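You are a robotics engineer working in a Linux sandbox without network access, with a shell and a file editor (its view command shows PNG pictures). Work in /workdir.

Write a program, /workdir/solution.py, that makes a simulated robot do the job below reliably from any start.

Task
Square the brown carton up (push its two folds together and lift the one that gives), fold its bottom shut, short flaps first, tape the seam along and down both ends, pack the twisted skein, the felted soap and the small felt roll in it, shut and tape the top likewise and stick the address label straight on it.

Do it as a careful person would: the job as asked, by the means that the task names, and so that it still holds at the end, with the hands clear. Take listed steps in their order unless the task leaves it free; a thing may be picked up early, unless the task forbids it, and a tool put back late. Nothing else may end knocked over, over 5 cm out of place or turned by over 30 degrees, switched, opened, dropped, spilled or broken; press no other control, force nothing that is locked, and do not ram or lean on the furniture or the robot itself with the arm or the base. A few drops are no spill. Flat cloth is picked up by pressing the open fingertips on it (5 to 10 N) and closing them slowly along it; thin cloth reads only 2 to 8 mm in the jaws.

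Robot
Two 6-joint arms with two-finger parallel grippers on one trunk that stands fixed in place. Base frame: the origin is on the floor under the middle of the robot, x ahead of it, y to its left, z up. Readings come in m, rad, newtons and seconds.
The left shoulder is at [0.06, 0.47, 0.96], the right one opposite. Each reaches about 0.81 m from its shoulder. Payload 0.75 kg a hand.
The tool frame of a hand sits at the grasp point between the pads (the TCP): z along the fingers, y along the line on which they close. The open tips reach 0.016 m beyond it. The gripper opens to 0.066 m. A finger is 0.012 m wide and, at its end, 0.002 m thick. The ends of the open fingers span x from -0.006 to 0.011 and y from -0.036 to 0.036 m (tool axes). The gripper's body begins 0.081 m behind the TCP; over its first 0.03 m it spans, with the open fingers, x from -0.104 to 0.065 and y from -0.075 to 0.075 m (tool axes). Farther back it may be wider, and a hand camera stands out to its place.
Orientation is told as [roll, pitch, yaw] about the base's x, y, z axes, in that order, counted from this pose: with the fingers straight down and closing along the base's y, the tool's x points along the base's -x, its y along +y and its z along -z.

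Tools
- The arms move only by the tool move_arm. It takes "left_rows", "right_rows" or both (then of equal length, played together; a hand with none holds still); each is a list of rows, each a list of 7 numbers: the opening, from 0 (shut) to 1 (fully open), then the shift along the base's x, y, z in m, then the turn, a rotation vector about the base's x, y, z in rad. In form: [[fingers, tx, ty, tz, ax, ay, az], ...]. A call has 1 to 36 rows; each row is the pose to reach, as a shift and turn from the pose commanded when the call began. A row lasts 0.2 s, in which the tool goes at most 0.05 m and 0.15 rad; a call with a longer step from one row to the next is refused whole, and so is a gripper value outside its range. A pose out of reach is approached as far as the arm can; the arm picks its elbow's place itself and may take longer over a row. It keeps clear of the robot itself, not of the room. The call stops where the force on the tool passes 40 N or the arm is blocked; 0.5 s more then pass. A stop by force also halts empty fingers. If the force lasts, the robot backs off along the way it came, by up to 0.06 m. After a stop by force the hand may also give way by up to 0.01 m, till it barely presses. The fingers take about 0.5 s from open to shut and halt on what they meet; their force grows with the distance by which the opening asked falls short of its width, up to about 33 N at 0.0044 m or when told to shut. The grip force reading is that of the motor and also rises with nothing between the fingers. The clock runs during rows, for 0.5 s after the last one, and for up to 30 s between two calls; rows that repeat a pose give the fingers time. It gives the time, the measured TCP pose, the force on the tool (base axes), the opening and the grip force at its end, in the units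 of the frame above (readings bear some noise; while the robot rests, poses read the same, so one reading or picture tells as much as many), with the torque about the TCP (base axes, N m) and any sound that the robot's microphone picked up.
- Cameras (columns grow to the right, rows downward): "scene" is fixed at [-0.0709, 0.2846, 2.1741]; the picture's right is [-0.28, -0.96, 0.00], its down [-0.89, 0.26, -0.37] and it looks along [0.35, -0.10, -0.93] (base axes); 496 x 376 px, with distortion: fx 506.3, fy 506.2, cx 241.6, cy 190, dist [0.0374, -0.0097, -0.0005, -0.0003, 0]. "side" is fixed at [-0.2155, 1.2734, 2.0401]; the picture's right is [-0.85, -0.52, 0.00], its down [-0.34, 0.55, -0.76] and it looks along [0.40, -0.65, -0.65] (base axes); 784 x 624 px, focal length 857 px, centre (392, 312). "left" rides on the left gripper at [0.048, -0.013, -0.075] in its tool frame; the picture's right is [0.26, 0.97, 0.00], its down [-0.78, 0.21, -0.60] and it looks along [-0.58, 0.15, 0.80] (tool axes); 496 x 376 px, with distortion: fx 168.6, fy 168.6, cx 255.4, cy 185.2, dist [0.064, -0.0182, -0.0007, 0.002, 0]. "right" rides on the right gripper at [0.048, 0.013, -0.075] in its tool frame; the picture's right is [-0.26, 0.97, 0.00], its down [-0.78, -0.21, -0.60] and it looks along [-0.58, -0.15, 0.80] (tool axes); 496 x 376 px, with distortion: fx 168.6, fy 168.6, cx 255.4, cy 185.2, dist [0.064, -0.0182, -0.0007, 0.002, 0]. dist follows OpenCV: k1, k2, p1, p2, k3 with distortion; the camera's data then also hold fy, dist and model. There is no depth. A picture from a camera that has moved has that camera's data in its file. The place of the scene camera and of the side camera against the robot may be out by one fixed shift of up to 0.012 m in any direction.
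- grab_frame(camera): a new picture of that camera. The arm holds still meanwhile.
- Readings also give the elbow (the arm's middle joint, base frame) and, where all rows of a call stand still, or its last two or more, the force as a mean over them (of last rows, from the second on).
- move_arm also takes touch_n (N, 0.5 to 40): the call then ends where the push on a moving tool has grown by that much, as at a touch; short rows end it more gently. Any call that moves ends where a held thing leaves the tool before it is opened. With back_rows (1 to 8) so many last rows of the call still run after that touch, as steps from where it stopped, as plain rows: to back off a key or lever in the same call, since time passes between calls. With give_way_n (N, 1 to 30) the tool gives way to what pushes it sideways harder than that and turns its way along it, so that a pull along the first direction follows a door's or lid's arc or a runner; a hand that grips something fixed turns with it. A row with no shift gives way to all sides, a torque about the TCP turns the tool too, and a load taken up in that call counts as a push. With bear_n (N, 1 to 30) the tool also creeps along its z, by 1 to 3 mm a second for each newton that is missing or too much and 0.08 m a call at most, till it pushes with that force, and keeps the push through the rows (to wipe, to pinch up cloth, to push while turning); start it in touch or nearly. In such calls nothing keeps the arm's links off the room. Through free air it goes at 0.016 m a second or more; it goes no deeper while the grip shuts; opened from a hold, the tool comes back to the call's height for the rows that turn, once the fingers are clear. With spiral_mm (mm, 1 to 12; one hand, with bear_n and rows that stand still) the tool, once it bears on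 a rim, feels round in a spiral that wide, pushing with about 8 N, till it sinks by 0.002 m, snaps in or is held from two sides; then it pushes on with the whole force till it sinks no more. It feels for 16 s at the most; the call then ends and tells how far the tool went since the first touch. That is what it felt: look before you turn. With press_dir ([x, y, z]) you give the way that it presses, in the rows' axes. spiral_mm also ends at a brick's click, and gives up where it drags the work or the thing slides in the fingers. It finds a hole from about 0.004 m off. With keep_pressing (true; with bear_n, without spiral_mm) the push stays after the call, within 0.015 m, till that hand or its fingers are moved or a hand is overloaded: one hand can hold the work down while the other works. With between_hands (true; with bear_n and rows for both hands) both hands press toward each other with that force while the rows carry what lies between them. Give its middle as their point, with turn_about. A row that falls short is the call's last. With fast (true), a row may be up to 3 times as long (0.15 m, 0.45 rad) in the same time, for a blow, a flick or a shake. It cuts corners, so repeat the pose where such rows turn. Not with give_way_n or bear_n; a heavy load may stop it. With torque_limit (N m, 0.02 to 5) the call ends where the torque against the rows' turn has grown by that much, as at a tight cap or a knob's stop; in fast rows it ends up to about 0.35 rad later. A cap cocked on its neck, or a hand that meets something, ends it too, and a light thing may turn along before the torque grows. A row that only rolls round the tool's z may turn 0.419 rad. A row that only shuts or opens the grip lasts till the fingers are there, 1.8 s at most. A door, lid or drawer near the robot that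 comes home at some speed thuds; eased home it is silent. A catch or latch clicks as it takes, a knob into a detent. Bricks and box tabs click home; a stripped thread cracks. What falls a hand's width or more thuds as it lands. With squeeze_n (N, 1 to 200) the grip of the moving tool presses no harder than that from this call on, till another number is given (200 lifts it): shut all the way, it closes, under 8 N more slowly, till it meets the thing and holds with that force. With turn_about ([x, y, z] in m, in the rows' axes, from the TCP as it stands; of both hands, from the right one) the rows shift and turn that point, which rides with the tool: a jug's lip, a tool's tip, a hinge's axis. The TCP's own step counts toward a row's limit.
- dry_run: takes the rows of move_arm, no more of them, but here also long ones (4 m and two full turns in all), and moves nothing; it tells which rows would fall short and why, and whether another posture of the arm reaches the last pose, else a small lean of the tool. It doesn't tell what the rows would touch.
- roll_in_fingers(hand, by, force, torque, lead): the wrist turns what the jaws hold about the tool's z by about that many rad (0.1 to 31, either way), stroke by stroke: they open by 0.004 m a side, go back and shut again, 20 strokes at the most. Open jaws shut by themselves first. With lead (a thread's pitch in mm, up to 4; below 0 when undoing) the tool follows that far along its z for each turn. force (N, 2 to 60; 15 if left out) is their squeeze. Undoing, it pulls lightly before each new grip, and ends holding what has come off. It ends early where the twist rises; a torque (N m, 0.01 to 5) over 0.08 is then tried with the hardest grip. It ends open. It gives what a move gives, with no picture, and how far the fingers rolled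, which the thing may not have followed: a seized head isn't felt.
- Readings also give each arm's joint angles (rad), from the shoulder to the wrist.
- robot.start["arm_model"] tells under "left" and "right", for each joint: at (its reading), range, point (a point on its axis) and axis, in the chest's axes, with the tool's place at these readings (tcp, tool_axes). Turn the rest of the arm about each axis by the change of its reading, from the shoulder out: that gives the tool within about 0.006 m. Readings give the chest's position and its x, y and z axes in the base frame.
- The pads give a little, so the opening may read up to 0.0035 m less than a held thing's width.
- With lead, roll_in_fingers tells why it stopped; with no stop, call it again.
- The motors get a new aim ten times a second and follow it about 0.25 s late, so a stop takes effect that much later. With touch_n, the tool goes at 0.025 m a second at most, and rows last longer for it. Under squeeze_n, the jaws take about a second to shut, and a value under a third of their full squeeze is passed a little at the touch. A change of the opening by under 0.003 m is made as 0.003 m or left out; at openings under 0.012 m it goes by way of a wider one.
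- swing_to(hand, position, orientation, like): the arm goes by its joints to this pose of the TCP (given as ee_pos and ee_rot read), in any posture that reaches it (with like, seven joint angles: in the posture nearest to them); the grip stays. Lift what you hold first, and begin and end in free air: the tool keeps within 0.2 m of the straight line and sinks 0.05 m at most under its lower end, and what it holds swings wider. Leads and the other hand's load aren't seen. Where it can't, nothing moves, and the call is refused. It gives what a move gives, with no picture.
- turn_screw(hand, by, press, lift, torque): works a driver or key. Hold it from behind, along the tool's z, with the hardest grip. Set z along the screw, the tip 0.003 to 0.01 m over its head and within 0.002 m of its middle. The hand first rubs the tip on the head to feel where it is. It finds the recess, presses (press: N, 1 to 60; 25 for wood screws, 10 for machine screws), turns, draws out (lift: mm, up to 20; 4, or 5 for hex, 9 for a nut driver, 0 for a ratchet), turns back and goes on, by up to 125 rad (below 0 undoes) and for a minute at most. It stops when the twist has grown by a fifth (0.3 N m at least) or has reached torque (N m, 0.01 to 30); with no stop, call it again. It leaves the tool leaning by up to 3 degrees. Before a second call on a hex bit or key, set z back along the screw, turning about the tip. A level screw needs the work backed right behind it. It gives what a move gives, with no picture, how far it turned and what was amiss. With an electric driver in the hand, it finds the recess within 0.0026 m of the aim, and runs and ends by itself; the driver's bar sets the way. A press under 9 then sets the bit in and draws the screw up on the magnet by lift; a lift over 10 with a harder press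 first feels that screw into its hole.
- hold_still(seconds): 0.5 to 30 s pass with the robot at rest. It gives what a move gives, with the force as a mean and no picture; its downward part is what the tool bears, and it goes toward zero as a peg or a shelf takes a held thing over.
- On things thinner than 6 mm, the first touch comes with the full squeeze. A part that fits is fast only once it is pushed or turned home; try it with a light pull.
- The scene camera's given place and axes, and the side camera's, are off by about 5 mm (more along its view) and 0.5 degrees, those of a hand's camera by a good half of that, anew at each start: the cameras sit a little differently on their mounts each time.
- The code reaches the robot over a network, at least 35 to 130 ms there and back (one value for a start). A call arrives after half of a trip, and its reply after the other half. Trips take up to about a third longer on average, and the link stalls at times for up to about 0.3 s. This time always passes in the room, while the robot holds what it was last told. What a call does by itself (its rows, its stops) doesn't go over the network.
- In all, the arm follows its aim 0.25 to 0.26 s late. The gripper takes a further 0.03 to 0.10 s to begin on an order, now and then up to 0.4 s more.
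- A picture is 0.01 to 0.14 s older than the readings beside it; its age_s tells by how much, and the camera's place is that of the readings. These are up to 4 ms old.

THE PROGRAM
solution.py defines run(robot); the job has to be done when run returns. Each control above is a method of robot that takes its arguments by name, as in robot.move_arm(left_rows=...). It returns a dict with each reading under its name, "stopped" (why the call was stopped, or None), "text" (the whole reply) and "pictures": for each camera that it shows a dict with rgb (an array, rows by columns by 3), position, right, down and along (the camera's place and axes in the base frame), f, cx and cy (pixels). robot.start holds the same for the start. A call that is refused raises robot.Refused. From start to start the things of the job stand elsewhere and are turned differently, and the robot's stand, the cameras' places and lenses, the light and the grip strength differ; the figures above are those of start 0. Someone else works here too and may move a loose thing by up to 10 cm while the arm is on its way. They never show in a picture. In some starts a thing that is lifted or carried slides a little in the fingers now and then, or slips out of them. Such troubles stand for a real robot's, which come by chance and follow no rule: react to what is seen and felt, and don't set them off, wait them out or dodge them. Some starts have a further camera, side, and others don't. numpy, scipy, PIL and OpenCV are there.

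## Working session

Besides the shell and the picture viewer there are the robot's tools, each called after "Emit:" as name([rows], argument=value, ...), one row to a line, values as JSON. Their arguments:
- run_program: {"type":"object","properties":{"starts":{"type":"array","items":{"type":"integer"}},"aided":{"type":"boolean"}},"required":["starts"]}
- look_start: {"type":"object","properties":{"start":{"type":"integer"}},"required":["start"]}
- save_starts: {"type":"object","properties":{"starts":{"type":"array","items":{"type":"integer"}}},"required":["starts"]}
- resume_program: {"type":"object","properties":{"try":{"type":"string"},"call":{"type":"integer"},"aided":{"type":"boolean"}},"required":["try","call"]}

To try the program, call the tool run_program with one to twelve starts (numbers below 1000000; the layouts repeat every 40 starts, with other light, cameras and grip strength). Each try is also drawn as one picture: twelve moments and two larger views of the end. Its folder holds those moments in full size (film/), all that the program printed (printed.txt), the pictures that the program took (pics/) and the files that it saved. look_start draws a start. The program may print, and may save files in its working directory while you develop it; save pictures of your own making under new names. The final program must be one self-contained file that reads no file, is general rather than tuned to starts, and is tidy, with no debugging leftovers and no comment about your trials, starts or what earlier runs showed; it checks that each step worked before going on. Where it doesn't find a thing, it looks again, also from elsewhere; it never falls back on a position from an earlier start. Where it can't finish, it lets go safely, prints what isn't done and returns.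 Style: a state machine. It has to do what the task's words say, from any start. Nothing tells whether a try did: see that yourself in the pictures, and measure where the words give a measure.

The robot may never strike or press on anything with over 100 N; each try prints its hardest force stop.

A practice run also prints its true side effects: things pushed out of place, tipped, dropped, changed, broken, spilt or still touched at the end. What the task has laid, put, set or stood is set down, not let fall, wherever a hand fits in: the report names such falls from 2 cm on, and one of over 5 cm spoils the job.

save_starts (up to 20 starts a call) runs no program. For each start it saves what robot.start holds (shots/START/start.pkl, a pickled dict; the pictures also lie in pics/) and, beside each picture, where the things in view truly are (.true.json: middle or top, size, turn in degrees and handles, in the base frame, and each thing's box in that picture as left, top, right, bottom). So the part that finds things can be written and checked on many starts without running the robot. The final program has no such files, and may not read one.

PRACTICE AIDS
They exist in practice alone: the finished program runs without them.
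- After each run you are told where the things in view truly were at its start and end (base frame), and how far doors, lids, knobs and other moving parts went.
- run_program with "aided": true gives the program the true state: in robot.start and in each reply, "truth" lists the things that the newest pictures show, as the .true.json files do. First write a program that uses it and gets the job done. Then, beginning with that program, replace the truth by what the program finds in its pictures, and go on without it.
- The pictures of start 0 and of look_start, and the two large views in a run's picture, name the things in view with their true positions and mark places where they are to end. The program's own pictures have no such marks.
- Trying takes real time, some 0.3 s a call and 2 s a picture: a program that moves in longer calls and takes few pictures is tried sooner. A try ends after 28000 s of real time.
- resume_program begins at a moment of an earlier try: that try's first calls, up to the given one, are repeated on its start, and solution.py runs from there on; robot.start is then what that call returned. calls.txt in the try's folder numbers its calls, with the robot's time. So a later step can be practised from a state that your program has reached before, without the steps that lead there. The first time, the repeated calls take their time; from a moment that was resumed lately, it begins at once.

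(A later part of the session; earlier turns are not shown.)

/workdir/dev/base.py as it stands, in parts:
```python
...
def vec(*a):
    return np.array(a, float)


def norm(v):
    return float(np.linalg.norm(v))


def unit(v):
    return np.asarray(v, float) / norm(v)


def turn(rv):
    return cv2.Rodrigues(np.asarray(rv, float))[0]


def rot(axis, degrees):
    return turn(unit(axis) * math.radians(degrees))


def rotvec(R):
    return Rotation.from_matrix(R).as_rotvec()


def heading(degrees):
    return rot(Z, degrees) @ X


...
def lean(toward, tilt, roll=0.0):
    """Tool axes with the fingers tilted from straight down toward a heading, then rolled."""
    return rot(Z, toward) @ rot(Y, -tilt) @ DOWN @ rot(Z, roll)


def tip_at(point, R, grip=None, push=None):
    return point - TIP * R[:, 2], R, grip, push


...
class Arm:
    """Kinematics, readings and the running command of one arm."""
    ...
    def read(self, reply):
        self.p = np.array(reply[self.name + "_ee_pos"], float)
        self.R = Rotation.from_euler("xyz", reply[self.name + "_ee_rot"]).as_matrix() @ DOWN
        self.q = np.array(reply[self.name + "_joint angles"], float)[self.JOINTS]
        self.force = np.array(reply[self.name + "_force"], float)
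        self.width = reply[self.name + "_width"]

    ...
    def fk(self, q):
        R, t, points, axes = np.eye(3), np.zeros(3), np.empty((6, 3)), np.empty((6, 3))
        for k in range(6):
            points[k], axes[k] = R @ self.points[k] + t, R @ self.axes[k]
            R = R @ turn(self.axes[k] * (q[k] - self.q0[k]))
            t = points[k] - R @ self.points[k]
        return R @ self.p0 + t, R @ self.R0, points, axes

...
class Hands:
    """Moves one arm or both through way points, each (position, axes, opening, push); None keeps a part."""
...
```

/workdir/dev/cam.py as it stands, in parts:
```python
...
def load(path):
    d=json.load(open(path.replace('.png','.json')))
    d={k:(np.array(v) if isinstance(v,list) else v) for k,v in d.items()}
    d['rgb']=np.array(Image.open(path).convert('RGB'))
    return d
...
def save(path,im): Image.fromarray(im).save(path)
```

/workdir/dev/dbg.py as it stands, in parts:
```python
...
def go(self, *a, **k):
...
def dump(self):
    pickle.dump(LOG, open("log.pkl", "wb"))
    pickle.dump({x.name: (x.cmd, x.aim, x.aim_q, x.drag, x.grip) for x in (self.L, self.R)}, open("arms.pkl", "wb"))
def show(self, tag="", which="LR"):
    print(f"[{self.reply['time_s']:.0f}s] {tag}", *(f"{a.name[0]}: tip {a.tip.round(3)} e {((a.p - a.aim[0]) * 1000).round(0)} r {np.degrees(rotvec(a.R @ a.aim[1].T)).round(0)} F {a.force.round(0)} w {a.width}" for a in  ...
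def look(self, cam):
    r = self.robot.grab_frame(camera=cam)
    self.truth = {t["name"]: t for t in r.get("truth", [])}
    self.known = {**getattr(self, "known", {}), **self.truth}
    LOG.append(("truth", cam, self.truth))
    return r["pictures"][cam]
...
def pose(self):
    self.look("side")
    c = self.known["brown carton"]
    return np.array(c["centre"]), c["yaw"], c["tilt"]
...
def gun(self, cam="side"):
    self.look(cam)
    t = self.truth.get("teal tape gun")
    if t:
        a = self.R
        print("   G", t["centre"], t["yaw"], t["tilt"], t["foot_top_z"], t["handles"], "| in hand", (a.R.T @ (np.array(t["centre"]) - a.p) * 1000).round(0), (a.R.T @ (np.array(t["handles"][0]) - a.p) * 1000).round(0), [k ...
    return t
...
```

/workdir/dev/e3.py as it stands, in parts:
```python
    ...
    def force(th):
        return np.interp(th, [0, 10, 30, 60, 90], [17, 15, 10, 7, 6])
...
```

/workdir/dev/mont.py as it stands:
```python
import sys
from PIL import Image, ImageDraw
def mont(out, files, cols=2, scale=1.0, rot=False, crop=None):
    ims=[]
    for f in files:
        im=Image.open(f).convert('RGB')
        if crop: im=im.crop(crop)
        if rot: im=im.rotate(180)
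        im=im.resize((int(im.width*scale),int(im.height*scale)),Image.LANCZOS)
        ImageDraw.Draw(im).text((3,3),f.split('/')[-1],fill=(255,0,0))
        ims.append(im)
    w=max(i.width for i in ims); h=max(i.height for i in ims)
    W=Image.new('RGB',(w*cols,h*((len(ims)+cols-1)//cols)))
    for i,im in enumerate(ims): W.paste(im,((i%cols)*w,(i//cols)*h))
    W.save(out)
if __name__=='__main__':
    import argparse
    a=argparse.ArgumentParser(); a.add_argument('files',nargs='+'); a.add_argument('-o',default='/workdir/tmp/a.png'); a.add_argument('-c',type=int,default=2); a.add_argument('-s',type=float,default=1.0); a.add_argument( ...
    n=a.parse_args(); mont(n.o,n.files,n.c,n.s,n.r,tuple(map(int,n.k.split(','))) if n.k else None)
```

Emit:
run_program(starts=[2], aided=true)

```text
start 2: the program ran to its end; ended at 65 s after 43 calls; force stops 0; side effects: none; picture: runs/024_start2/film.png
truly, at the start (base frame, m): brown carton middle [0.379, 0.138, 0.742], turned -82.0 degrees; twisted skein middle [0.294, 0.369, 0.758], turned -112.0 degrees; brown carton inside top [0.335, 0.132, 0.813], turned -82.0 degrees; felted soap middle [0.41, 0.369, 0.756], turned 144.0 degrees; small felt roll middle [0.496, 0.365, 0.759], turned -94.0 degrees; address label middle [0.541, -0.487, 0.815], turned -92.0 degrees; brown carton back bottom flap middle [0.312, -0.013, 0.751], turned to 0.0 degrees (shut 90.0, open 0.0); brown carton back wall middle [0.398, -0.001, 0.751], turned to 178.0 degrees (shut 90.0, open 0.0); leaflet middle [0.634, 0.27, 0.887], turned -90.0 degrees; brown carton left wall middle [0.374, 0.172, 0.748], turned to 2.0 degrees (shut 90.0, open 0.0); brown carton left top flap middle [0.456, 0.184, 0.748], turned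 to 0.0 degrees (shut 90.0, open 0.0); brown carton front bottom flap middle [0.293, 0.126, 0.742], turned to 0.0 degrees (shut 90.0, open 0.0); brown carton left bottom flap middle [0.292, 0.161, 0.748], turned to 0.0 degrees (shut 90.0, open 0.0); brown carton back top flap middle [0.483, 0.011, 0.751], turned to 0.0 degrees (shut 90.0, open 0.0); brown carton front top flap middle [0.464, 0.149, 0.742], turned to 0.0 degrees (shut 90.0, open 0.0); teal tape gun middle [0.481, -0.309, 0.769], turned -6.0 degrees
truly, at the end (base frame, m): twisted skein middle [0.294, 0.369, 0.758], turned -112.0 degrees; brown carton inside top [0.335, 0.132, 0.813], turned -82.0 degrees; felted soap middle [0.41, 0.369, 0.756], turned 144.0 degrees; small felt roll middle [0.496, 0.365, 0.759], turned -94.0 degrees; address label middle [0.541, -0.487, 0.815], turned -92.0 degrees; teal tape gun middle [0.474, -0.276, 0.769], turned 10.0 degrees; brown carton back wall middle [0.398, -0.001, 0.751], turned to 178.0 degrees (shut 90.0, open 0.0); brown carton back top flap middle [0.483, 0.011, 0.751], turned to 0.0 degrees (shut 90.0, open 0.0); brown carton right wall middle [0.403, -0.036, 0.744], turned to 2.0 degrees (shut 90.0, open 0.0); brown carton back bottom flap middle [0.312, -0.013, 0.751], turned to 0.0 degrees (shut 90.0, open 0.0); brown carton right top flap middle [0.484, -0.025, 0.744], turned to -0.0 degrees (shut 90.0, open 0.0); brown carton right bottom flap middle [0.321, -0.047, 0.744], turned to -0.0 degrees (shut 90.0, open 0.0); brown carton left wall middle [0.374, 0.172, 0.748], turned to 2.0 degrees (shut 90.0, open 0.0); brown carton front top flap middle [0.464, 0.149, 0.742], turned to 0.0 degrees (shut 90.0, open 0.0); brown carton front bottom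 flap middle [0.293, 0.126, 0.742], turned to 0.0 degrees (shut 90.0, open 0.0); brown carton left top flap middle [0.456, 0.184, 0.748], turned to 0.0 degrees (shut 90.0, open 0.0)
truly, parts that move: brown carton back bottom flap turns from 90 (shut) to 0 (open) degrees: 0 at the start, 0 to 0 on the way, 0 at the end; brown carton back wall turns from 90 (shut) to 0 (open) degrees: 178 at the start, 178 to 178 on the way, 178 at the end; brown carton left wall turns from 90 (shut) to 0 (open) degrees: 2 at the start, 2 to 2 on the way, 2 at the end; brown carton left top flap turns from 90 (shut) to 0 (open) degrees: 0 at the start, 0 to 0 on the way, 0 at the end; brown carton front bottom flap turns from 90 (shut) to 0 (open) degrees: 0 at the start, 0 to 0 on the way, 0 at the end; brown carton left bottom flap turns from 90 (shut) to 0 (open) degrees: 0 at the start, 0 to 0 on the way, 0 at the end; brown carton back top flap turns from 90 (shut) to 0 (open) degrees: 0 at the start, 0 to 0 on the way, 0 at the end; brown carton front top flap turns from 90 (shut) to 0 (open) degrees: 0 at the start, 0 to 0 on the way, 0 at the end
   G [0.481, -0.309, 0.769] -6.0 0 [0.74, 0.798] [[0.386, -0.316, 0.769]] | in hand [-194. -290.  251.] [ -99. -296.  252.] ['teal tape gun']
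[7s] at r: tip [ 0.433 -0.322  0.752] e [-1. -0. -1.] r [0. 0. 0.] F [1. 0. 2.] w 0.066
[8s] shut r: tip [ 0.434 -0.324  0.752] e [-1. -2. -1.] r [-0. -0. -1.] F [-1.  0.  5.] w 0.0218
33.0
[10s] up r: tip [ 0.429 -0.326  0.815] e [-5. -4. -8.] r [-0.  1. -0.] F [ 1. -0. -9.] w 0.0218
   G [0.478, -0.308, 0.814] -2.0 19 [0.734, 0.895] [[0.389, -0.321, 0.846]] | in hand [-47.  24.  16.] [ 40.   1. -15.] ['teal tape gun']
   G [0.478, -0.308, 0.814] -2.0 20 [0.733, 0.895] [[0.389, -0.321, 0.846]] | in hand [-47.  24.  16.] [ 40.   1. -15.] ['teal tape gun']
   G [0.48, -0.305, 0.769] -2.0 0 [0.74, 0.798] [[0.386, -0.32, 0.769]] | in hand [-46.  24.  96.] [46. -1. 97.] ['teal tape gun']
[27s] at r: tip [ 0.39  -0.319  0.754] e [-0.  0.  0.] r [ 0. -0. -0.] F [1. 0. 3.] w 0.066
[28s] shut r: tip [ 0.389 -0.321  0.753] e [-0. -2. -0.] r [ 0. -0. -1.] F [-1. -1.  5.] w 0.0223
32.8
[30s] up r: tip [ 0.387 -0.323  0.819] e [-3. -3. -4.] r [-0.  1.  0.] F [ 1. -0. -8.] w 0.0218
   G [0.476, -0.298, 0.808] 2.0 17 [0.734, 0.881] [[0.388, -0.319, 0.835]] | in hand [-89.  27.  25.] [-1.  4. -0.] ['teal tape gun']
   G [0.476, -0.298, 0.808] 2.0 17 [0.734, 0.881] [[0.388, -0.319, 0.835]] | in hand [-89.  27.  25.] [-1.  4. -0.] ['teal tape gun']
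   G [0.479, -0.295, 0.769] 2.0 0 [0.74, 0.798] [[0.386, -0.315, 0.769]] | in hand [-88.  29.  99.] [ 4.  6. 99.] ['teal tape gun']
[48s] at r: tip [ 0.441 -0.313  0.759] e [0. 1. 1.] r [ 0. -0.  0.] F [-3. -2.  4.] w 0.066
[49s] shut r: tip [ 0.443 -0.316  0.759] e [ 2. -1.  1.] r [ 0. -1. -0.] F [-4. -3.  7.] w 0.022
33.4
[51s] up r: tip [ 0.437 -0.317  0.82 ] e [-4. -3. -8.] r [-1.  1.  0.] F [  1.   1. -10.] w 0.022
   G [0.472, -0.277, 0.831] 10.0 2 [0.797, 0.864] [[0.383, -0.31, 0.833]] | in hand [-34.  39.  33.] [ 29.   9. -31.] ['teal tape gun']
   G [0.472, -0.277, 0.831] 10.0 2 [0.797, 0.864] [[0.383, -0.31, 0.833]] | in hand [-34.  39.  33.] [ 29.   9. -31.] ['teal tape gun']
   G [0.474, -0.276, 0.769] 10.0 0 [0.74, 0.798] [[0.384, -0.309, 0.769]] | in hand [-32.  38. 132.] [32.  8. 67.] ['teal tape gun']
```

```bash
cd /workdir; ls runs/024_start2/pics/*t.png | tr '\n' ' '; f=$(ls runs/024_start2/pics/*_left.png); g=$(ls runs/024_start2/pics/*_right.png); python3 dev/mont.py -r -s 1.0 -c 3 $(echo $f | cut -d' ' -f2,3,5) $(echo $g | cut -d' ' -f2,3,5)
```

```text
runs/024_start2/pics/000_left.png runs/024_start2/pics/000_right.png runs/024_start2/pics/003_left.png runs/024_start2/pics/004_right.png runs/024_start2/pics/009_right.png runs/024_start2/pics/012_left.png runs/024_start2/pics/024_right.png runs/024_start2/pics/028_left.png runs/024_start2/pics/040_right.png runs/024_start2/pics/044_left.png 
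```

View /workdir/tmp/a.png

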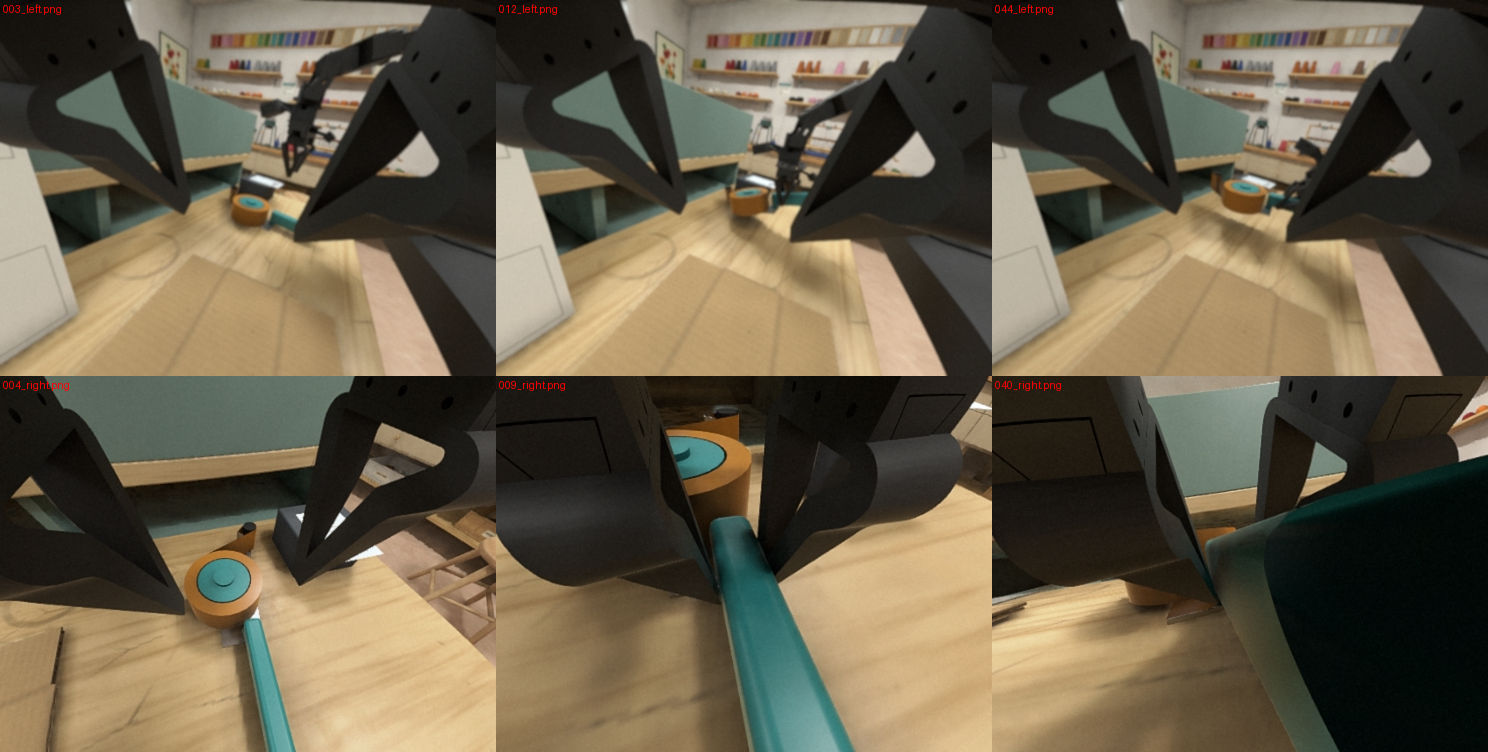

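```bash
cd /workdir/dev; cat >> dbg.py <<'EOF'
def reach_note(self):
    print("   q", self.L.q.round(2), self.R.q.round(2))
Hands.joints = reach_note
EOF
cat > gunlib.py <<'EOF'
ROLLER = vec(0.1415, -0.0505, 0)
HANDLE = vec(-0.093, -0.018, 0)
def align(a, b):
    c = np.cross(unit(a), unit(b))
    return turn(c / max(norm(c), 1e-9) * math.atan2(norm(c), unit(a) @ unit(b)))
class Held:
    def __init__(self, b, g, yaw):
        self.b = b; G = rot(Z, yaw)
        self.R = b.R.R.T @ G; self.p = b.R.R.T @ (g + G @ ROLLER - b.R.p)
    def now(self):
        a = self.b.R
        return a.p + a.R @ self.p, a.R @ self.R
    def fix(self, apply=True, tag=""):
        self.b.look("side"); t = self.b.truth.get("teal tape gun")
        if not t:
            self.b.look("left"); t = self.b.truth.get("teal tape gun")
        a = self.b.R; r, G = self.now()
        c, h = np.array(t["centre"]), np.array(t["handles"][0])
        G2 = align(G @ HANDLE, h - c) @ G; r2 = c + G2 @ ROLLER
        print(f"   {tag} roller {r2.round(3)} off(uvw) {(G.T @ (r2 - r) * 1000).round(0)} rot {np.degrees(G.T @ rotvec(G2 @ G.T)).round(0)} yaw {t['yaw']} tilt {t['tilt']} z {t['foot_top_z']} F {a.force.round(0)} w {a.width}", [k for k in self.b.truth if "tape" in k and "gun" not in k])
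        if apply:
            self.R, self.p = a.R.T @ G2, a.R.T @ (r2 - a.p)
    def at(self, point, s, psi):
        u = math.cos(math.radians(psi)) * s + math.sin(math.radians(psi)) * Z; w = np.cross(Z, s)
        R = np.column_stack([u, np.cross(w, u), w]) @ self.R.T
        return point - R @ self.p, R
def take_gun(b, du=-0.05, tilt=45, dz=0.0):
    t = b.gun(); g = np.array(t["centre"]); yaw = t["yaw"]
    u, v = heading(yaw), heading(yaw + 90)
    p = g + du * u - 0.018 * v + dz * Z; R = lean(yaw, tilt)
    b.go(R=(p + 0.12 * Z, R, 1), free="R")
    b.go(R=(p + 0.04 * Z, R, 1), free="R")
    b.go(R=(p, R), step=0.015)
    b.go(R=[(None, None, 0)] * 4)
    h = Held(b, g, yaw)
    b.go(R=(p + 0.12 * Z, R, None, 3.5 * Z), step=0.02); h.fix(tag="lifted")
    return h
EOF
cat > e9.py <<'EOF'
def run(robot):
    b = Hands(robot)
    c, yaw, _ = b.pose(); e = heading(yaw); n = np.cross(Z, e)
    h = take_gun(b)
    s = -n; a = c + 0.13 * e + 0.07 * n; a[2] = 0.7525 + 0.012
    b.go(L=tip_at(c + 0.0 * e + 0.05 * n + 0.06 * Z, lean(yaw, 25), 1.0), free="L")
    b.go(L=tip_at(c + 0.0 * e + 0.05 * n + 0.008 * Z, lean(yaw, 25), 1.0, -6 * Z), step=0.01); b.show("L", "L")
    b.go(R=h.at(a + 0.15 * Z, s, -130)); h.fix(tag="above"); b.joints()
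    b.go(R=h.at(a + 0.03 * Z, s, -130), free="R"); h.fix(tag="near"); b.look("left"); b.look("right")
    b.go(R=h.at(a - 0.003 * Z, s, -130), step=0.005); h.fix(False, "touch"); b.look("left")
    b.go(R=h.at(a - 0.010 * Z, s, -130), step=0.005); h.fix(False, "press")
    for d in (0.04, 0.10):
        b.go(R=h.at(a - 0.006 * Z + d * s, s, -130), step=0.005); h.fix(False, d); b.look("left")
    b.go(R=h.at(a + 0.05 * Z + 0.13 * s, s, -130), step=0.005); h.fix(False, "up"); b.look("left"); b.look("right")
    b.dump()
EOF
cat base.py dbg.py gunlib.py e9.py > ../solution.py
```

```text
(no output)
```

Emit:
run_program(starts=[2], aided=true)

```text
start 2: the program ran to its end; ended at 33 s after 31 calls; force stops 0; side effects: order left top is still touched; order gun is still touched; picture: runs/025_start2/film.png
truly, at the start (base frame, m): brown carton middle [0.379, 0.138, 0.742], turned -82.0 degrees; twisted skein middle [0.294, 0.369, 0.758], turned -112.0 degrees; brown carton inside top [0.335, 0.132, 0.813], turned -82.0 degrees; felted soap middle [0.41, 0.369, 0.756], turned 144.0 degrees; small felt roll middle [0.496, 0.365, 0.759], turned -94.0 degrees; address label middle [0.541, -0.487, 0.815], turned -92.0 degrees; brown carton back bottom flap middle [0.312, -0.013, 0.751], turned to 0.0 degrees (shut 90.0, open 0.0); brown carton back wall middle [0.398, -0.001, 0.751], turned to 178.0 degrees (shut 90.0, open 0.0); leaflet middle [0.634, 0.27, 0.887], turned -90.0 degrees; brown carton left wall middle [0.374, 0.172, 0.748], turned to 2.0 degrees (shut 90.0, open 0.0); brown carton left top flap middle [0.456, 0.184, 0.748], turned to 0.0 degrees (shut 90.0, open 0.0); brown carton front bottom flap middle [0.293, 0.126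, 0.742], turned to 0.0 degrees (shut 90.0, open 0.0); brown carton left bottom flap middle [0.292, 0.161, 0.748], turned to 0.0 degrees (shut 90.0, open 0.0); brown carton back top flap middle [0.483, 0.011, 0.751], turned to 0.0 degrees (shut 90.0, open 0.0); brown carton front top flap middle [0.464, 0.149, 0.742], turned to 0.0 degrees (shut 90.0, open 0.0); teal tape gun middle [0.481, -0.309, 0.769], turned -6.0 degrees
truly, at the end (base frame, m): twisted skein middle [0.294, 0.369, 0.758], turned -112.0 degrees; brown carton inside top [0.339, 0.129, 0.813], turned -83.0 degrees; felted soap middle [0.41, 0.369, 0.756], turned 144.0 degrees; small felt roll middle [0.496, 0.365, 0.759], turned -94.0 degrees; address label middle [0.541, -0.487, 0.815], turned -92.0 degrees; brown carton left top flap middle [0.46, 0.18, 0.748], turned to 0.4 degrees (shut 90.0, open 0.0); brown carton left wall middle [0.379, 0.17, 0.748], turned to 2.0 degrees (shut 90.0, open 0.0); teal tape gun middle [0.285, -0.004, 0.956], turned 10.0 degrees; brown carton left bottom flap middle [0.297, 0.159, 0.748], turned to 0.0 degrees (shut 90.0, open 0.0); brown carton front bottom flap middle [0.297, 0.124, 0.742], turned to 0.0 degrees (shut 90.0, open 0.0); brown carton back top flap middle [0.487, 0.007, 0.75], turned to 0.5 degrees (shut 90.0, open 0.0); brown carton back wall middle [0.401, -0.004, 0.751], turned to 178.0 degrees (shut 90.0, open 0.0); brown carton right wall middle [0.405, -0.039, 0.744], turned to 2.0 degrees (shut 90.0, open 0.0); brown carton back bottom flap middle [0.315, -0.015, 0.751], turned to 0.0 degrees (shut 90.0, open 0.0); leaflet middle [0.634, 0.27, 0.887], turned -90.0 degrees
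truly, parts that move: brown carton back bottom flap turns from 90 (shut) to 0 (open) degrees: 0 at the start, 0 to 0 on the way, 0 at the end; brown carton back wall turns from 90 (shut) to 0 (open) degrees: 178 at the start, 178 to 178 on the way, 178 at the end; brown carton left wall turns from 90 (shut) to 0 (open) degrees: 2 at the start, 2 to 2 on the way, 2 at the end; brown carton left top flap turns from 90 (shut) to 0 (open) degrees: 0 at the start, 0 to 0.4 on the way, 0.4 at the end; brown carton front bottom flap turns from 90 (shut) to 0 (open) degrees: 0 at the start, 0 to 0 on the way, 0 at the end; brown carton left bottom flap turns from 90 (shut) to 0 (open) degrees: 0 at the start, 0 to 0 on the way, 0 at the end; brown carton back top flap turns from 90 (shut) to 0 (open) degrees: 0 at the start, 0 to 0.5 on the way, 0.5 at the end; brown carton front top flap turns from 90 (shut) to 0 (open) degrees: 0 at the start, 0 to 0 on the way, -0 at the end
   G [0.481, -0.309, 0.769] -6.0 0 [0.74, 0.798] [[0.386, -0.316, 0.769]] | in hand [-194. -290.  251.] [ -99. -296.  252.] ['teal tape gun']
   lifted roller [ 0.622 -0.334  0.889] off(uvw) [ 5. 36.  7.] rot [ 0. -1.  7.] yaw 2.0 tilt 1 z [0.856, 0.92] F [ 0.  0. -9.] w 0.0219 []
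[15s] L l: tip [0.428 0.144 0.754] e [-0. -1.  4.] r [ 0. -0. -0.] F [-7.  6. 20.] w 0.0651
   above roller [0.444 0.026 0.904] off(uvw) [ -1. -19.  -9.] rot [-0.  0. -1.] yaw 8.0 tilt 89 z [0.887, 1.205] F [-5. -7. -5.] w 0.022 []
   q [ 0.58  0.62  1.78  0.66  0.55 -1.4 ] [0.93 0.17 1.57 0.48 0.54 1.82]
   near roller [0.459 0.021 0.793] off(uvw) [-0. -5. -0.] rot [-0.  0. -1.] yaw 8.0 tilt 89 z [0.777, 1.094] F [ 0.  0. -1.] w 0.022 []
   touch roller [0.467 0.022 0.765] off(uvw) [-0. -0. -2.] rot [-0.  0.  0.] yaw 8.0 tilt 89 z [0.747, 1.062] F [ 1.  1. -1.] w 0.022 []
   press roller [0.472 0.022 0.764] off(uvw) [ 0. -1.  0.] rot [ 0. -0.  0.] yaw 8.0 tilt 88 z [0.747, 1.06] F [1. 0. 2.] w 0.022 []
   0.04 roller [0.433 0.015 0.765] off(uvw) [-0. -0. -1.] rot [-0.  0.  0.] yaw 8.0 tilt 88 z [0.747, 1.061] F [ 5.  6. -2.] w 0.022 []
   0.1 roller [0.369 0.009 0.764] off(uvw) [-1. -5. -1.] rot [-0.  0. -0.] yaw 9.0 tilt 88 z [0.747, 1.061] F [ 4.  7. -4.] w 0.022 []
   up roller [0.334 0.008 0.815] off(uvw) [-4.  6. -8.] rot [-0.  2.  1.] yaw 10.0 tilt 90 z [0.798, 1.113] F [-2.  2. -8.] w 0.022 []
```

```bash
cd /workdir; d=runs/025_start2/pics; f=$(ls $d/*_left.png | tail -n +2); g=$(ls $d/*_right.png | tail -n 1); python3 dev/mont.py -r -s 1.0 -c 3 $f $g; python3 dev/mont.py -s 2 -k 250,200,600,480 -c 2 -o tmp/b.png $(ls $d/*_side.png | tail -n 2)
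```

```text
(no output)
```

View /workdir/tmp/a.png

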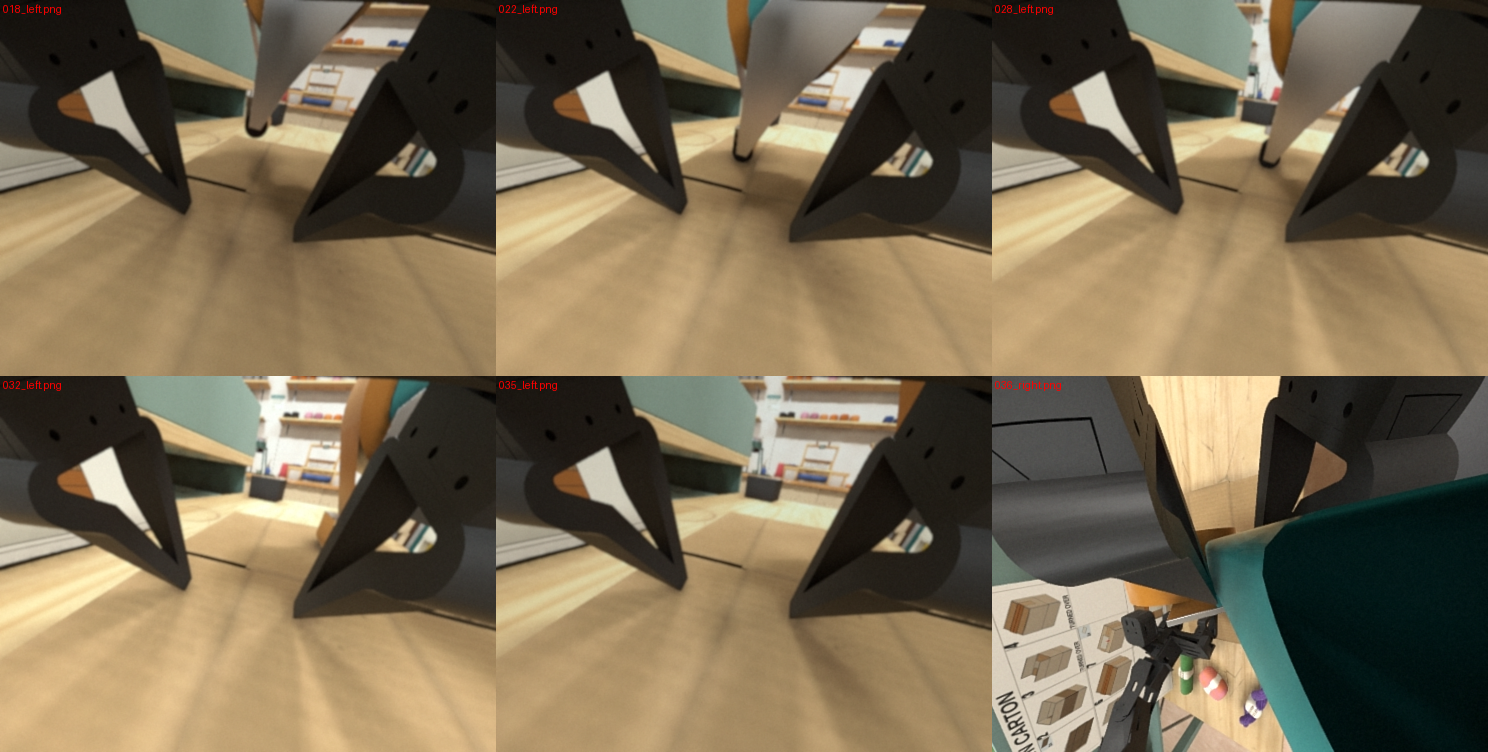

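View /workdir/tmp/b.png

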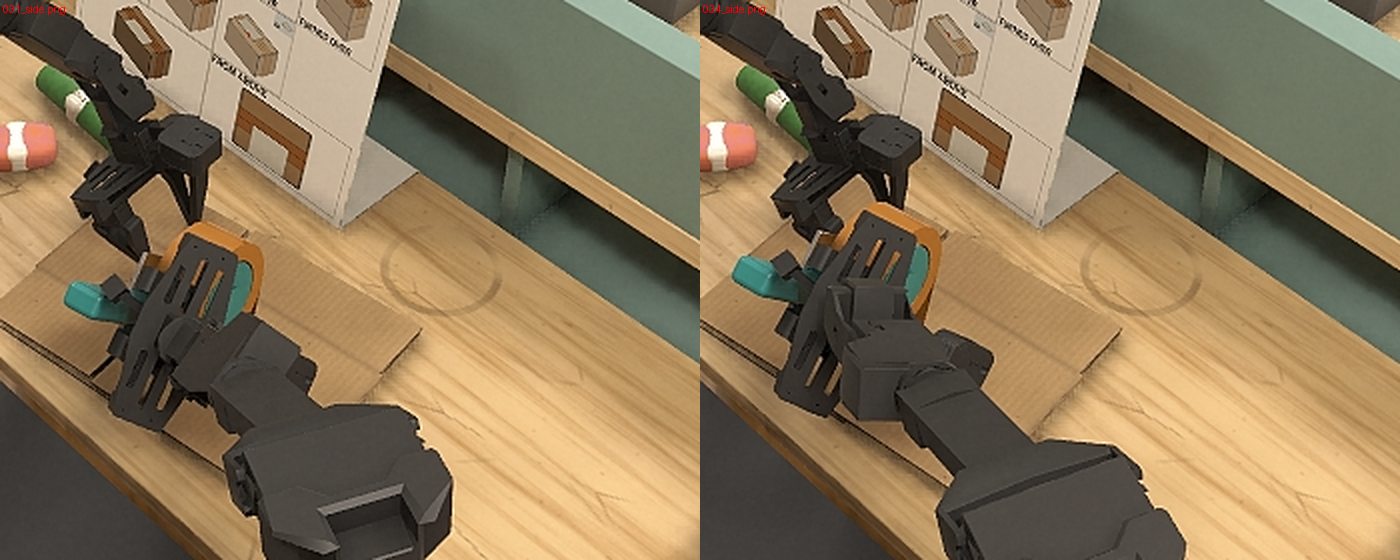

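```bash
cd /workdir; python3 - <<'EOF'
from PIL import Image
import numpy as np
d='runs/025_start2/pics/'
def c(f,box,s=4): 
    im=Image.open(f).convert('RGB').rotate(180).crop(box); return np.array(im.resize((im.width*s,im.height*s),Image.BICUBIC))
ims=[c(d+'018_left.png',(210,0,330,180)),c(d+'028_left.png',(220,0,340,180)),c(d+'032_left.png',(290,0,410,180))]
im=np.hstack(ims).astype(float)
Image.fromarray((255*(im/255)**0.7).astype('uint8')).save('tmp/a.png')
EOF
```

```text
(no output)
```

View /workdir/tmp/a.png

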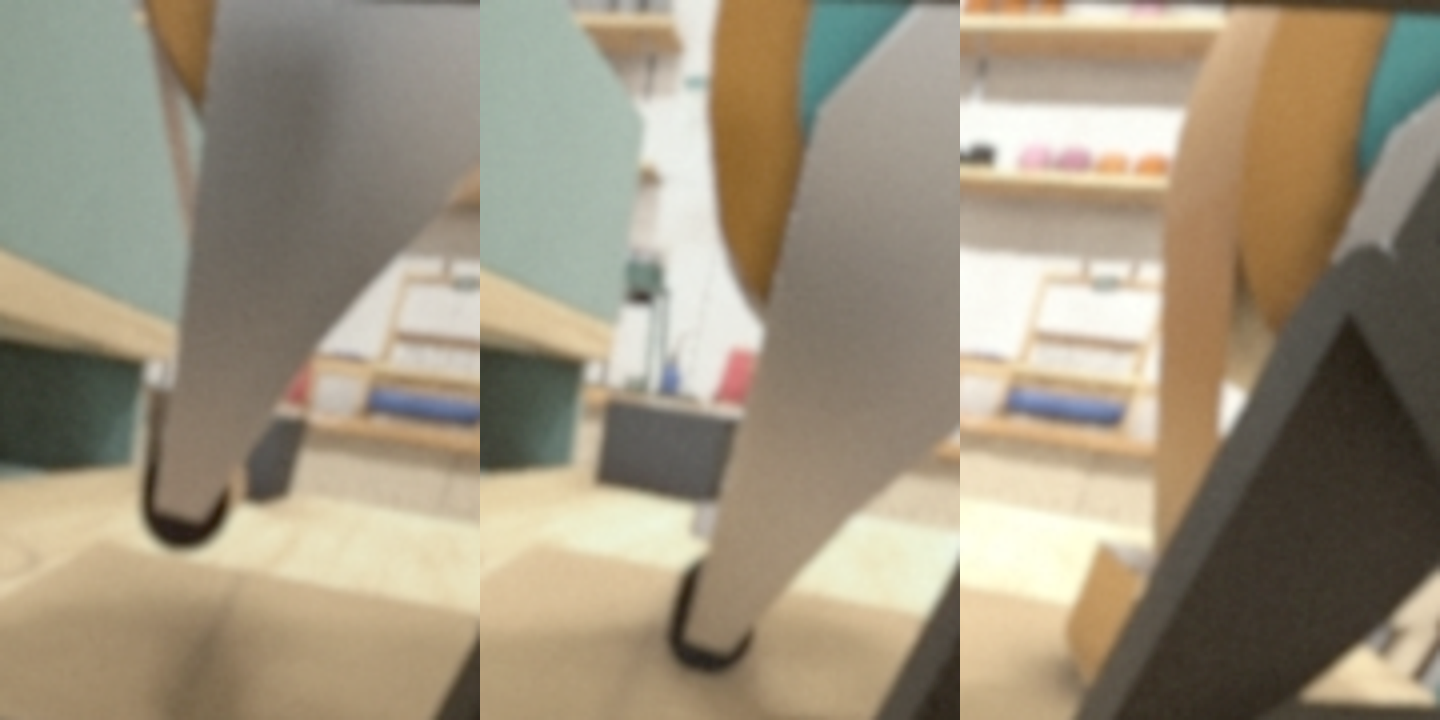

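```bash
cd /workdir/dev; cat > e9.py <<'EOF'
def run(robot):
    b = Hands(robot)
    c, yaw, _ = b.pose(); e = heading(yaw); n = np.cross(Z, e)
    h = take_gun(b)
    s = -n; a = c + 0.13 * e + 0.09 * n; a[2] = 0.7525 + 0.012
    b.go(L=tip_at(c - 0.02 * e + 0.08 * n + 0.06 * Z, lean(yaw - 20, 25), 1.0), free="L")
    b.go(L=tip_at(c - 0.02 * e + 0.08 * n + 0.008 * Z, lean(yaw - 20, 25), 1.0, -6 * Z), step=0.01); b.show("L", "L")
    psi = -102
    b.go(R=h.at(a + 0.15 * Z, s, psi)); h.fix(tag="above"); b.joints()
    b.go(R=h.at(a + 0.03 * Z, s, psi), free="R"); h.fix(tag="near")
    for k, f in enumerate((3, 8, 16)):
        b.go(R=(*h.at(a + 0.05 * k * s, s, psi), None, -f * Z), step=0.005); h.fix(False, f)
        b.go(R=h.at(a + 0.05 * (k + 1) * s, s, psi), step=0.005); h.fix(False, "drawn"); b.look("left")
    b.go(R=(*h.at(a + 0.05 * Z + 0.17 * s, s, psi), None, 3 * Z), step=0.005); h.fix(False, "up"); b.look("left")
    b.dump()
EOF
cat base.py dbg.py gunlib.py e9.py > ../solution.py
```

```text
(no output)
```

Emit:
run_program(starts=[2], aided=true)

```text
start 2: the program ran to its end; ended at 45 s after 32 calls; force stops 0; side effects: order left top is still touched; order gun is still touched; picture: runs/026_start2/film.png
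truly, at the start (base frame, m): brown carton middle [0.379, 0.138, 0.742], turned -82.0 degrees; twisted skein middle [0.294, 0.369, 0.758], turned -112.0 degrees; brown carton inside top [0.335, 0.132, 0.813], turned -82.0 degrees; felted soap middle [0.41, 0.369, 0.756], turned 144.0 degrees; small felt roll middle [0.496, 0.365, 0.759], turned -94.0 degrees; address label middle [0.541, -0.487, 0.815], turned -92.0 degrees; brown carton back bottom flap middle [0.312, -0.013, 0.751], turned to 0.0 degrees (shut 90.0, open 0.0); brown carton back wall middle [0.398, -0.001, 0.751], turned to 178.0 degrees (shut 90.0, open 0.0); leaflet middle [0.634, 0.27, 0.887], turned -90.0 degrees; brown carton left wall middle [0.374, 0.172, 0.748], turned to 2.0 degrees (shut 90.0, open 0.0); brown carton left top flap middle [0.456, 0.184, 0.748], turned to 0.0 degrees (shut 90.0, open 0.0); brown carton front bottom flap middle [0.293, 0.126, 0.742], turned to 0.0 degrees (shut 90.0, open 0.0); brown carton left bottom flap middle [0.292, 0.161, 0.748], turned to 0.0 degrees (shut 90.0, open 0.0); brown carton back top flap middle [0.483, 0.011, 0.751], turned to 0.0 degrees (shut 90.0, open 0.0); brown carton front top flap middle [0.464, 0.149, 0.742], turned to 0.0 degrees (shut 90.0, open 0.0); teal tape gun middle [0.481, -0.309, 0.769], turned -6.0 degrees
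truly, at the end (base frame, m): twisted skein middle [0.294, 0.369, 0.758], turned -112.0 degrees; brown carton inside top [0.336, 0.131, 0.814], turned -82.0 degrees; felted soap middle [0.41, 0.369, 0.756], turned 144.0 degrees; small felt roll middle [0.496, 0.365, 0.759], turned -94.0 degrees; address label middle [0.541, -0.487, 0.815], turned -92.0 degrees; brown carton left top flap middle [0.457, 0.182, 0.748], turned to 0.6 degrees (shut 90.0, open 0.0); brown carton front top flap middle [0.466, 0.148, 0.742], turned to -0.0 degrees (shut 90.0, open 0.0); teal tape gun middle [0.263, -0.039, 0.966], turned -142.0 degrees; brown carton left wall middle [0.375, 0.171, 0.748], turned to 2.0 degrees (shut 90.0, open 0.0); brown carton left bottom flap middle [0.294, 0.16, 0.748], turned to 0.0 degrees (shut 90.0, open 0.0); brown carton back top flap middle [0.484, 0.009, 0.751], turned to 0.0 degrees (shut 90.0, open 0.0); brown carton front bottom flap middle [0.295, 0.125, 0.742], turned to 0.0 degrees (shut 90.0, open 0.0); brown carton back wall middle [0.399, -0.002, 0.751], turned to 178.0 degrees (shut 90.0, open 0.0); leaflet middle [0.634, 0.27, 0.887], turned -90.0 degrees; brown carton back bottom flap middle [0.313, -0.014, 0.75], turned to 0.5 degrees (shut 90.0, open 0.0); bobbin winder cord middle [0.847, 0.294, 0.897]
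truly, parts that move: brown carton back bottom flap turns from 90 (shut) to 0 (open) degrees: 0 at the start, 0 to 0.6 on the way, 0.5 at the end; brown carton back wall turns from 90 (shut) to 0 (open) degrees: 178 at the start, 178 to 178 on the way, 178 at the end; brown carton left wall turns from 90 (shut) to 0 (open) degrees: 2 at the start, 2 to 2 on the way, 2 at the end; brown carton left top flap turns from 90 (shut) to 0 (open) degrees: 0 at the start, 0 to 0.6 on the way, 0.6 at the end; brown carton front bottom flap turns from 90 (shut) to 0 (open) degrees: 0 at the start, 0 to 0 on the way, 0 at the end; brown carton left bottom flap turns from 90 (shut) to 0 (open) degrees: 0 at the start, 0 to 0 on the way, 0 at the end; brown carton back top flap turns from 90 (shut) to 0 (open) degrees: 0 at the start, 0 to 0 on the way, 0 at the end; brown carton front top flap turns from 90 (shut) to 0 (open) degrees: 0 at the start, 0 to 0 on the way, -0 at the end
ght hand: [ 0.378 -0.003  0.966] is out of reach
right hand: [0.38  0.001 0.967] is out of reach
   drawn roller [ 0.173 -0.133  0.88 ] off(uvw) [-1. -2. -6.] rot [-0.  1. -1.] yaw -137.0 tilt 60 z [0.775, 1.034] F [ 4.  3. -6.] w 0.0219 []
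right hand: [ 0.331 -0.019  0.975] is out of reach
right hand: [ 0.335 -0.018  0.974] is out of reach
right hand: [ 0.339 -0.016  0.973] is out of reach
right hand: [ 0.344 -0.014  0.973] is out of reach
right hand: [ 0.348 -0.012  0.972] is out of reach
right hand: [ 0.353 -0.01   0.971] is out of reach
right hand: [ 0.357 -0.008  0.971] is out of reach
right hand: [ 0.362 -0.006  0.97 ] is out of reach
right hand: [ 0.366 -0.004  0.969] is out of reach
right hand: [ 0.371 -0.003  0.968] is out of reach
right hand: [ 0.375 -0.001  0.968] is out of reach
right hand: [0.38  0.001 0.967] is out of reach
   16 roller [ 0.172 -0.134  0.88 ] off(uvw) [-2. -4. -5.] rot [-0.  0. -1.] yaw -137.0 tilt 60 z [0.773, 1.032] F [-4. -4. -5.] w 0.0219 []
right hand: [ 0.326 -0.02   0.975] is out of reach
right hand: [ 0.327 -0.019  0.974] is out of reach
right hand: [ 0.327 -0.017  0.973] is out of reach
right hand: [ 0.327 -0.016  0.973] is out of reach
right hand: [ 0.328 -0.015  0.972] is out of reach
right hand: [ 0.328 -0.014  0.971] is out of reach
right hand: [ 0.328 -0.012  0.971] is out of reach
right hand: [ 0.329 -0.011  0.97 ] is out of reach
right hand: [ 0.329 -0.01   0.969] is out of reach
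right hand: [ 0.329 -0.008  0.968] is out of reach
right hand: [ 0.33  -0.007  0.968] is out of reach
right hand: [ 0.33  -0.006  0.967] is out of reach
   drawn roller [ 0.148 -0.126  0.926] off(uvw) [-1. -2. -7.] rot [-0.  1. -2.] yaw -141.0 tilt 75 z [0.813, 1.065] F [ 5.  5. -5.] w 0.0219 []
right hand: [ 0.308 -0.018  1.019] is out of reach
right hand: [ 0.308 -0.017  1.018] is out of reach
right hand: [ 0.308 -0.017  1.018] is out of reach
right hand: [ 0.308 -0.016  1.018] is out of reach
right hand: [ 0.309 -0.015  1.018] is out of reach
right hand: [ 0.309 -0.014  1.018] is out of reach
right hand: [ 0.309 -0.013  1.018] is out of reach
right hand: [ 0.309 -0.012  1.018] is out of reach
right hand: [ 0.31  -0.011  1.017] is out of reach
right hand: [ 0.31  -0.01   1.017] is out of reach
right hand: [ 0.31  -0.01   1.017] is out of reach
right hand: [ 0.31  -0.009  1.017] is out of reach
   up roller [ 0.141 -0.125  0.95 ] off(uvw) [-1. -0. -7.] rot [-0.  0. -2.] yaw -142.0 tilt 81 z [0.838, 1.093] F [11. 10. -5.] w 0.0219 []
```

```bash
cd /workdir; d=runs/026_start2/pics; f=$(ls $d/*_left.png | tail -n +2); python3 dev/mont.py -r -s 1.2 -c 2 $f
```

```text
(no output)
```

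View /workdir/tmp/a.png

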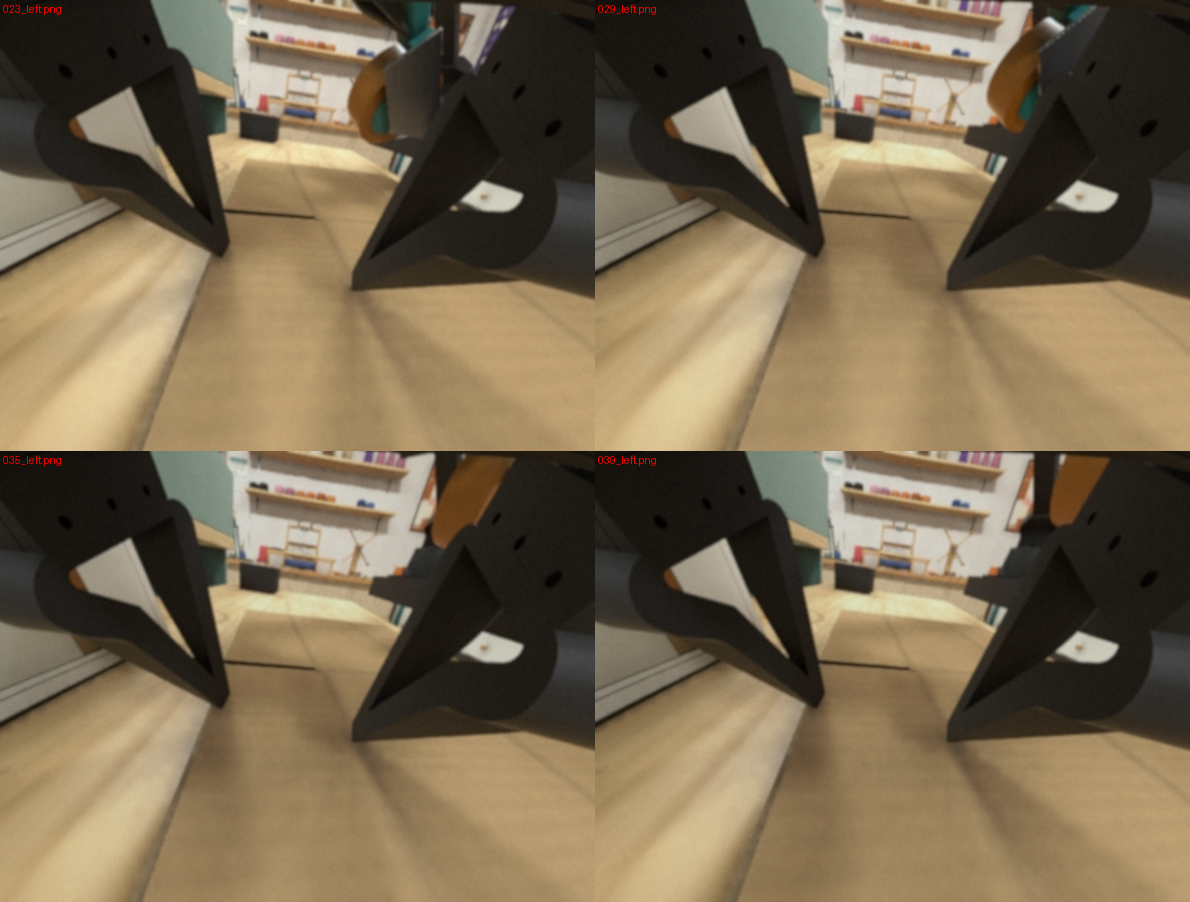

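```bash
cd /workdir/dev; head -8 ../runs/026_start2/printed.txt | cut -c1-200; python3 - <<'EOF'
import pickle
exec(open('base.py').read())
np.set_printoptions(precision=3, suppress=True, linewidth=200)
st = pickle.load(open('../shots/2/start.pkl','rb'))
for n in ('left','right'):
    a=Arm(n,st); print(a.range.T); p,R,pts,axs=a.fk(np.zeros(6)); print(p,R,pts,axs,sep='\n')
print(st['arm_model']['right']['range'][2], st['arm_model']['right']['at'])
EOF
```

```text
   G [0.481, -0.309, 0.769] -6.0 0 [0.74, 0.798] [[0.386, -0.316, 0.769]] | in hand [-194. -290.  251.] [ -99. -296.  252.] ['teal tape gun']
   lifted roller [ 0.622 -0.334  0.89 ] off(uvw) [ 5. 32.  7.] rot [ 0. -1.  6.] yaw 2.0 tilt 1 z [0.857, 0.919] F [ 0.  0. -9.] w 0.022 []
[15s] L l: tip [0.455 0.17  0.752] e [-0.  1.  2.] r [ 0. -0. -1.] F [-6.  5. 15.] w 0.0651
right hand: [0.465 0.021 1.107] is out of reach
   above roller [0.454 0.009 0.885] off(uvw) [  5. -21.  -4.] rot [ 0. -1. -2.] yaw -10.0 tilt 87 z [0.87, 1.194] F [-9. -7. -6.] w 0.022 []
   q [ 0.47  0.71  1.59  0.6   0.82 -1.73] [0.7  0.84 0.34 0.61 1.48 2.2 ]
right hand: [0.466 0.016 1.063] is out of reach
right hand: [0.47  0.016 1.041] is out of reach
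[[-3.054 -1.815  0.035 -3.054 -1.833 -3.054]
 [ 3.054  1.222  3.107  3.054  2.199  3.054]]
[0.119 0.47  1.76 ]
[[ 1.     0.001 -0.001]
 [-0.001  1.     0.   ]
 [ 0.001 -0.     1.   ]]
[[0.06  0.47  0.912]
 [0.06  0.47  0.96 ]
 [0.12  0.47  1.26 ]
 [0.12  0.47  1.46 ]
 [0.12  0.47  1.56 ]
 [0.12  0.47  1.665]]
[[ 0.  0. -1.]
 [ 0.  1.  0.]
 [ 0.  1. -0.]
 [ 0. -0. -1.]
 [ 0.  1. -0.]
 [ 0. -0. -1.]]
[[-3.054 -1.815  0.035 -3.054 -1.833 -3.054]
 [ 3.054  1.222  3.107  3.054  2.199  3.054]]
[ 0.119 -0.47   1.76 ]
[[ 1.    -0.001 -0.001]
 [ 0.001  1.     0.   ]
 [ 0.001 -0.     1.   ]]
[[ 0.06  -0.47   0.912]
 [ 0.06  -0.47   0.96 ]
 [ 0.12  -0.47   1.26 ]
 [ 0.12  -0.47   1.46 ]
 [ 0.12  -0.47   1.56 ]
 [ 0.12  -0.47   1.665]]
[[ 0.  0.  1.]
 [-0.  1.  0.]
 [-0.  1.  0.]
 [-0. -0.  1.]
 [ 0.  1.  0.]
 [-0.  0.  1.]]
[0.0, 0.0] [1.10619, 0.57526, 0.0, 0.87144, 0.00122, 1.71339, 1.09973]
```

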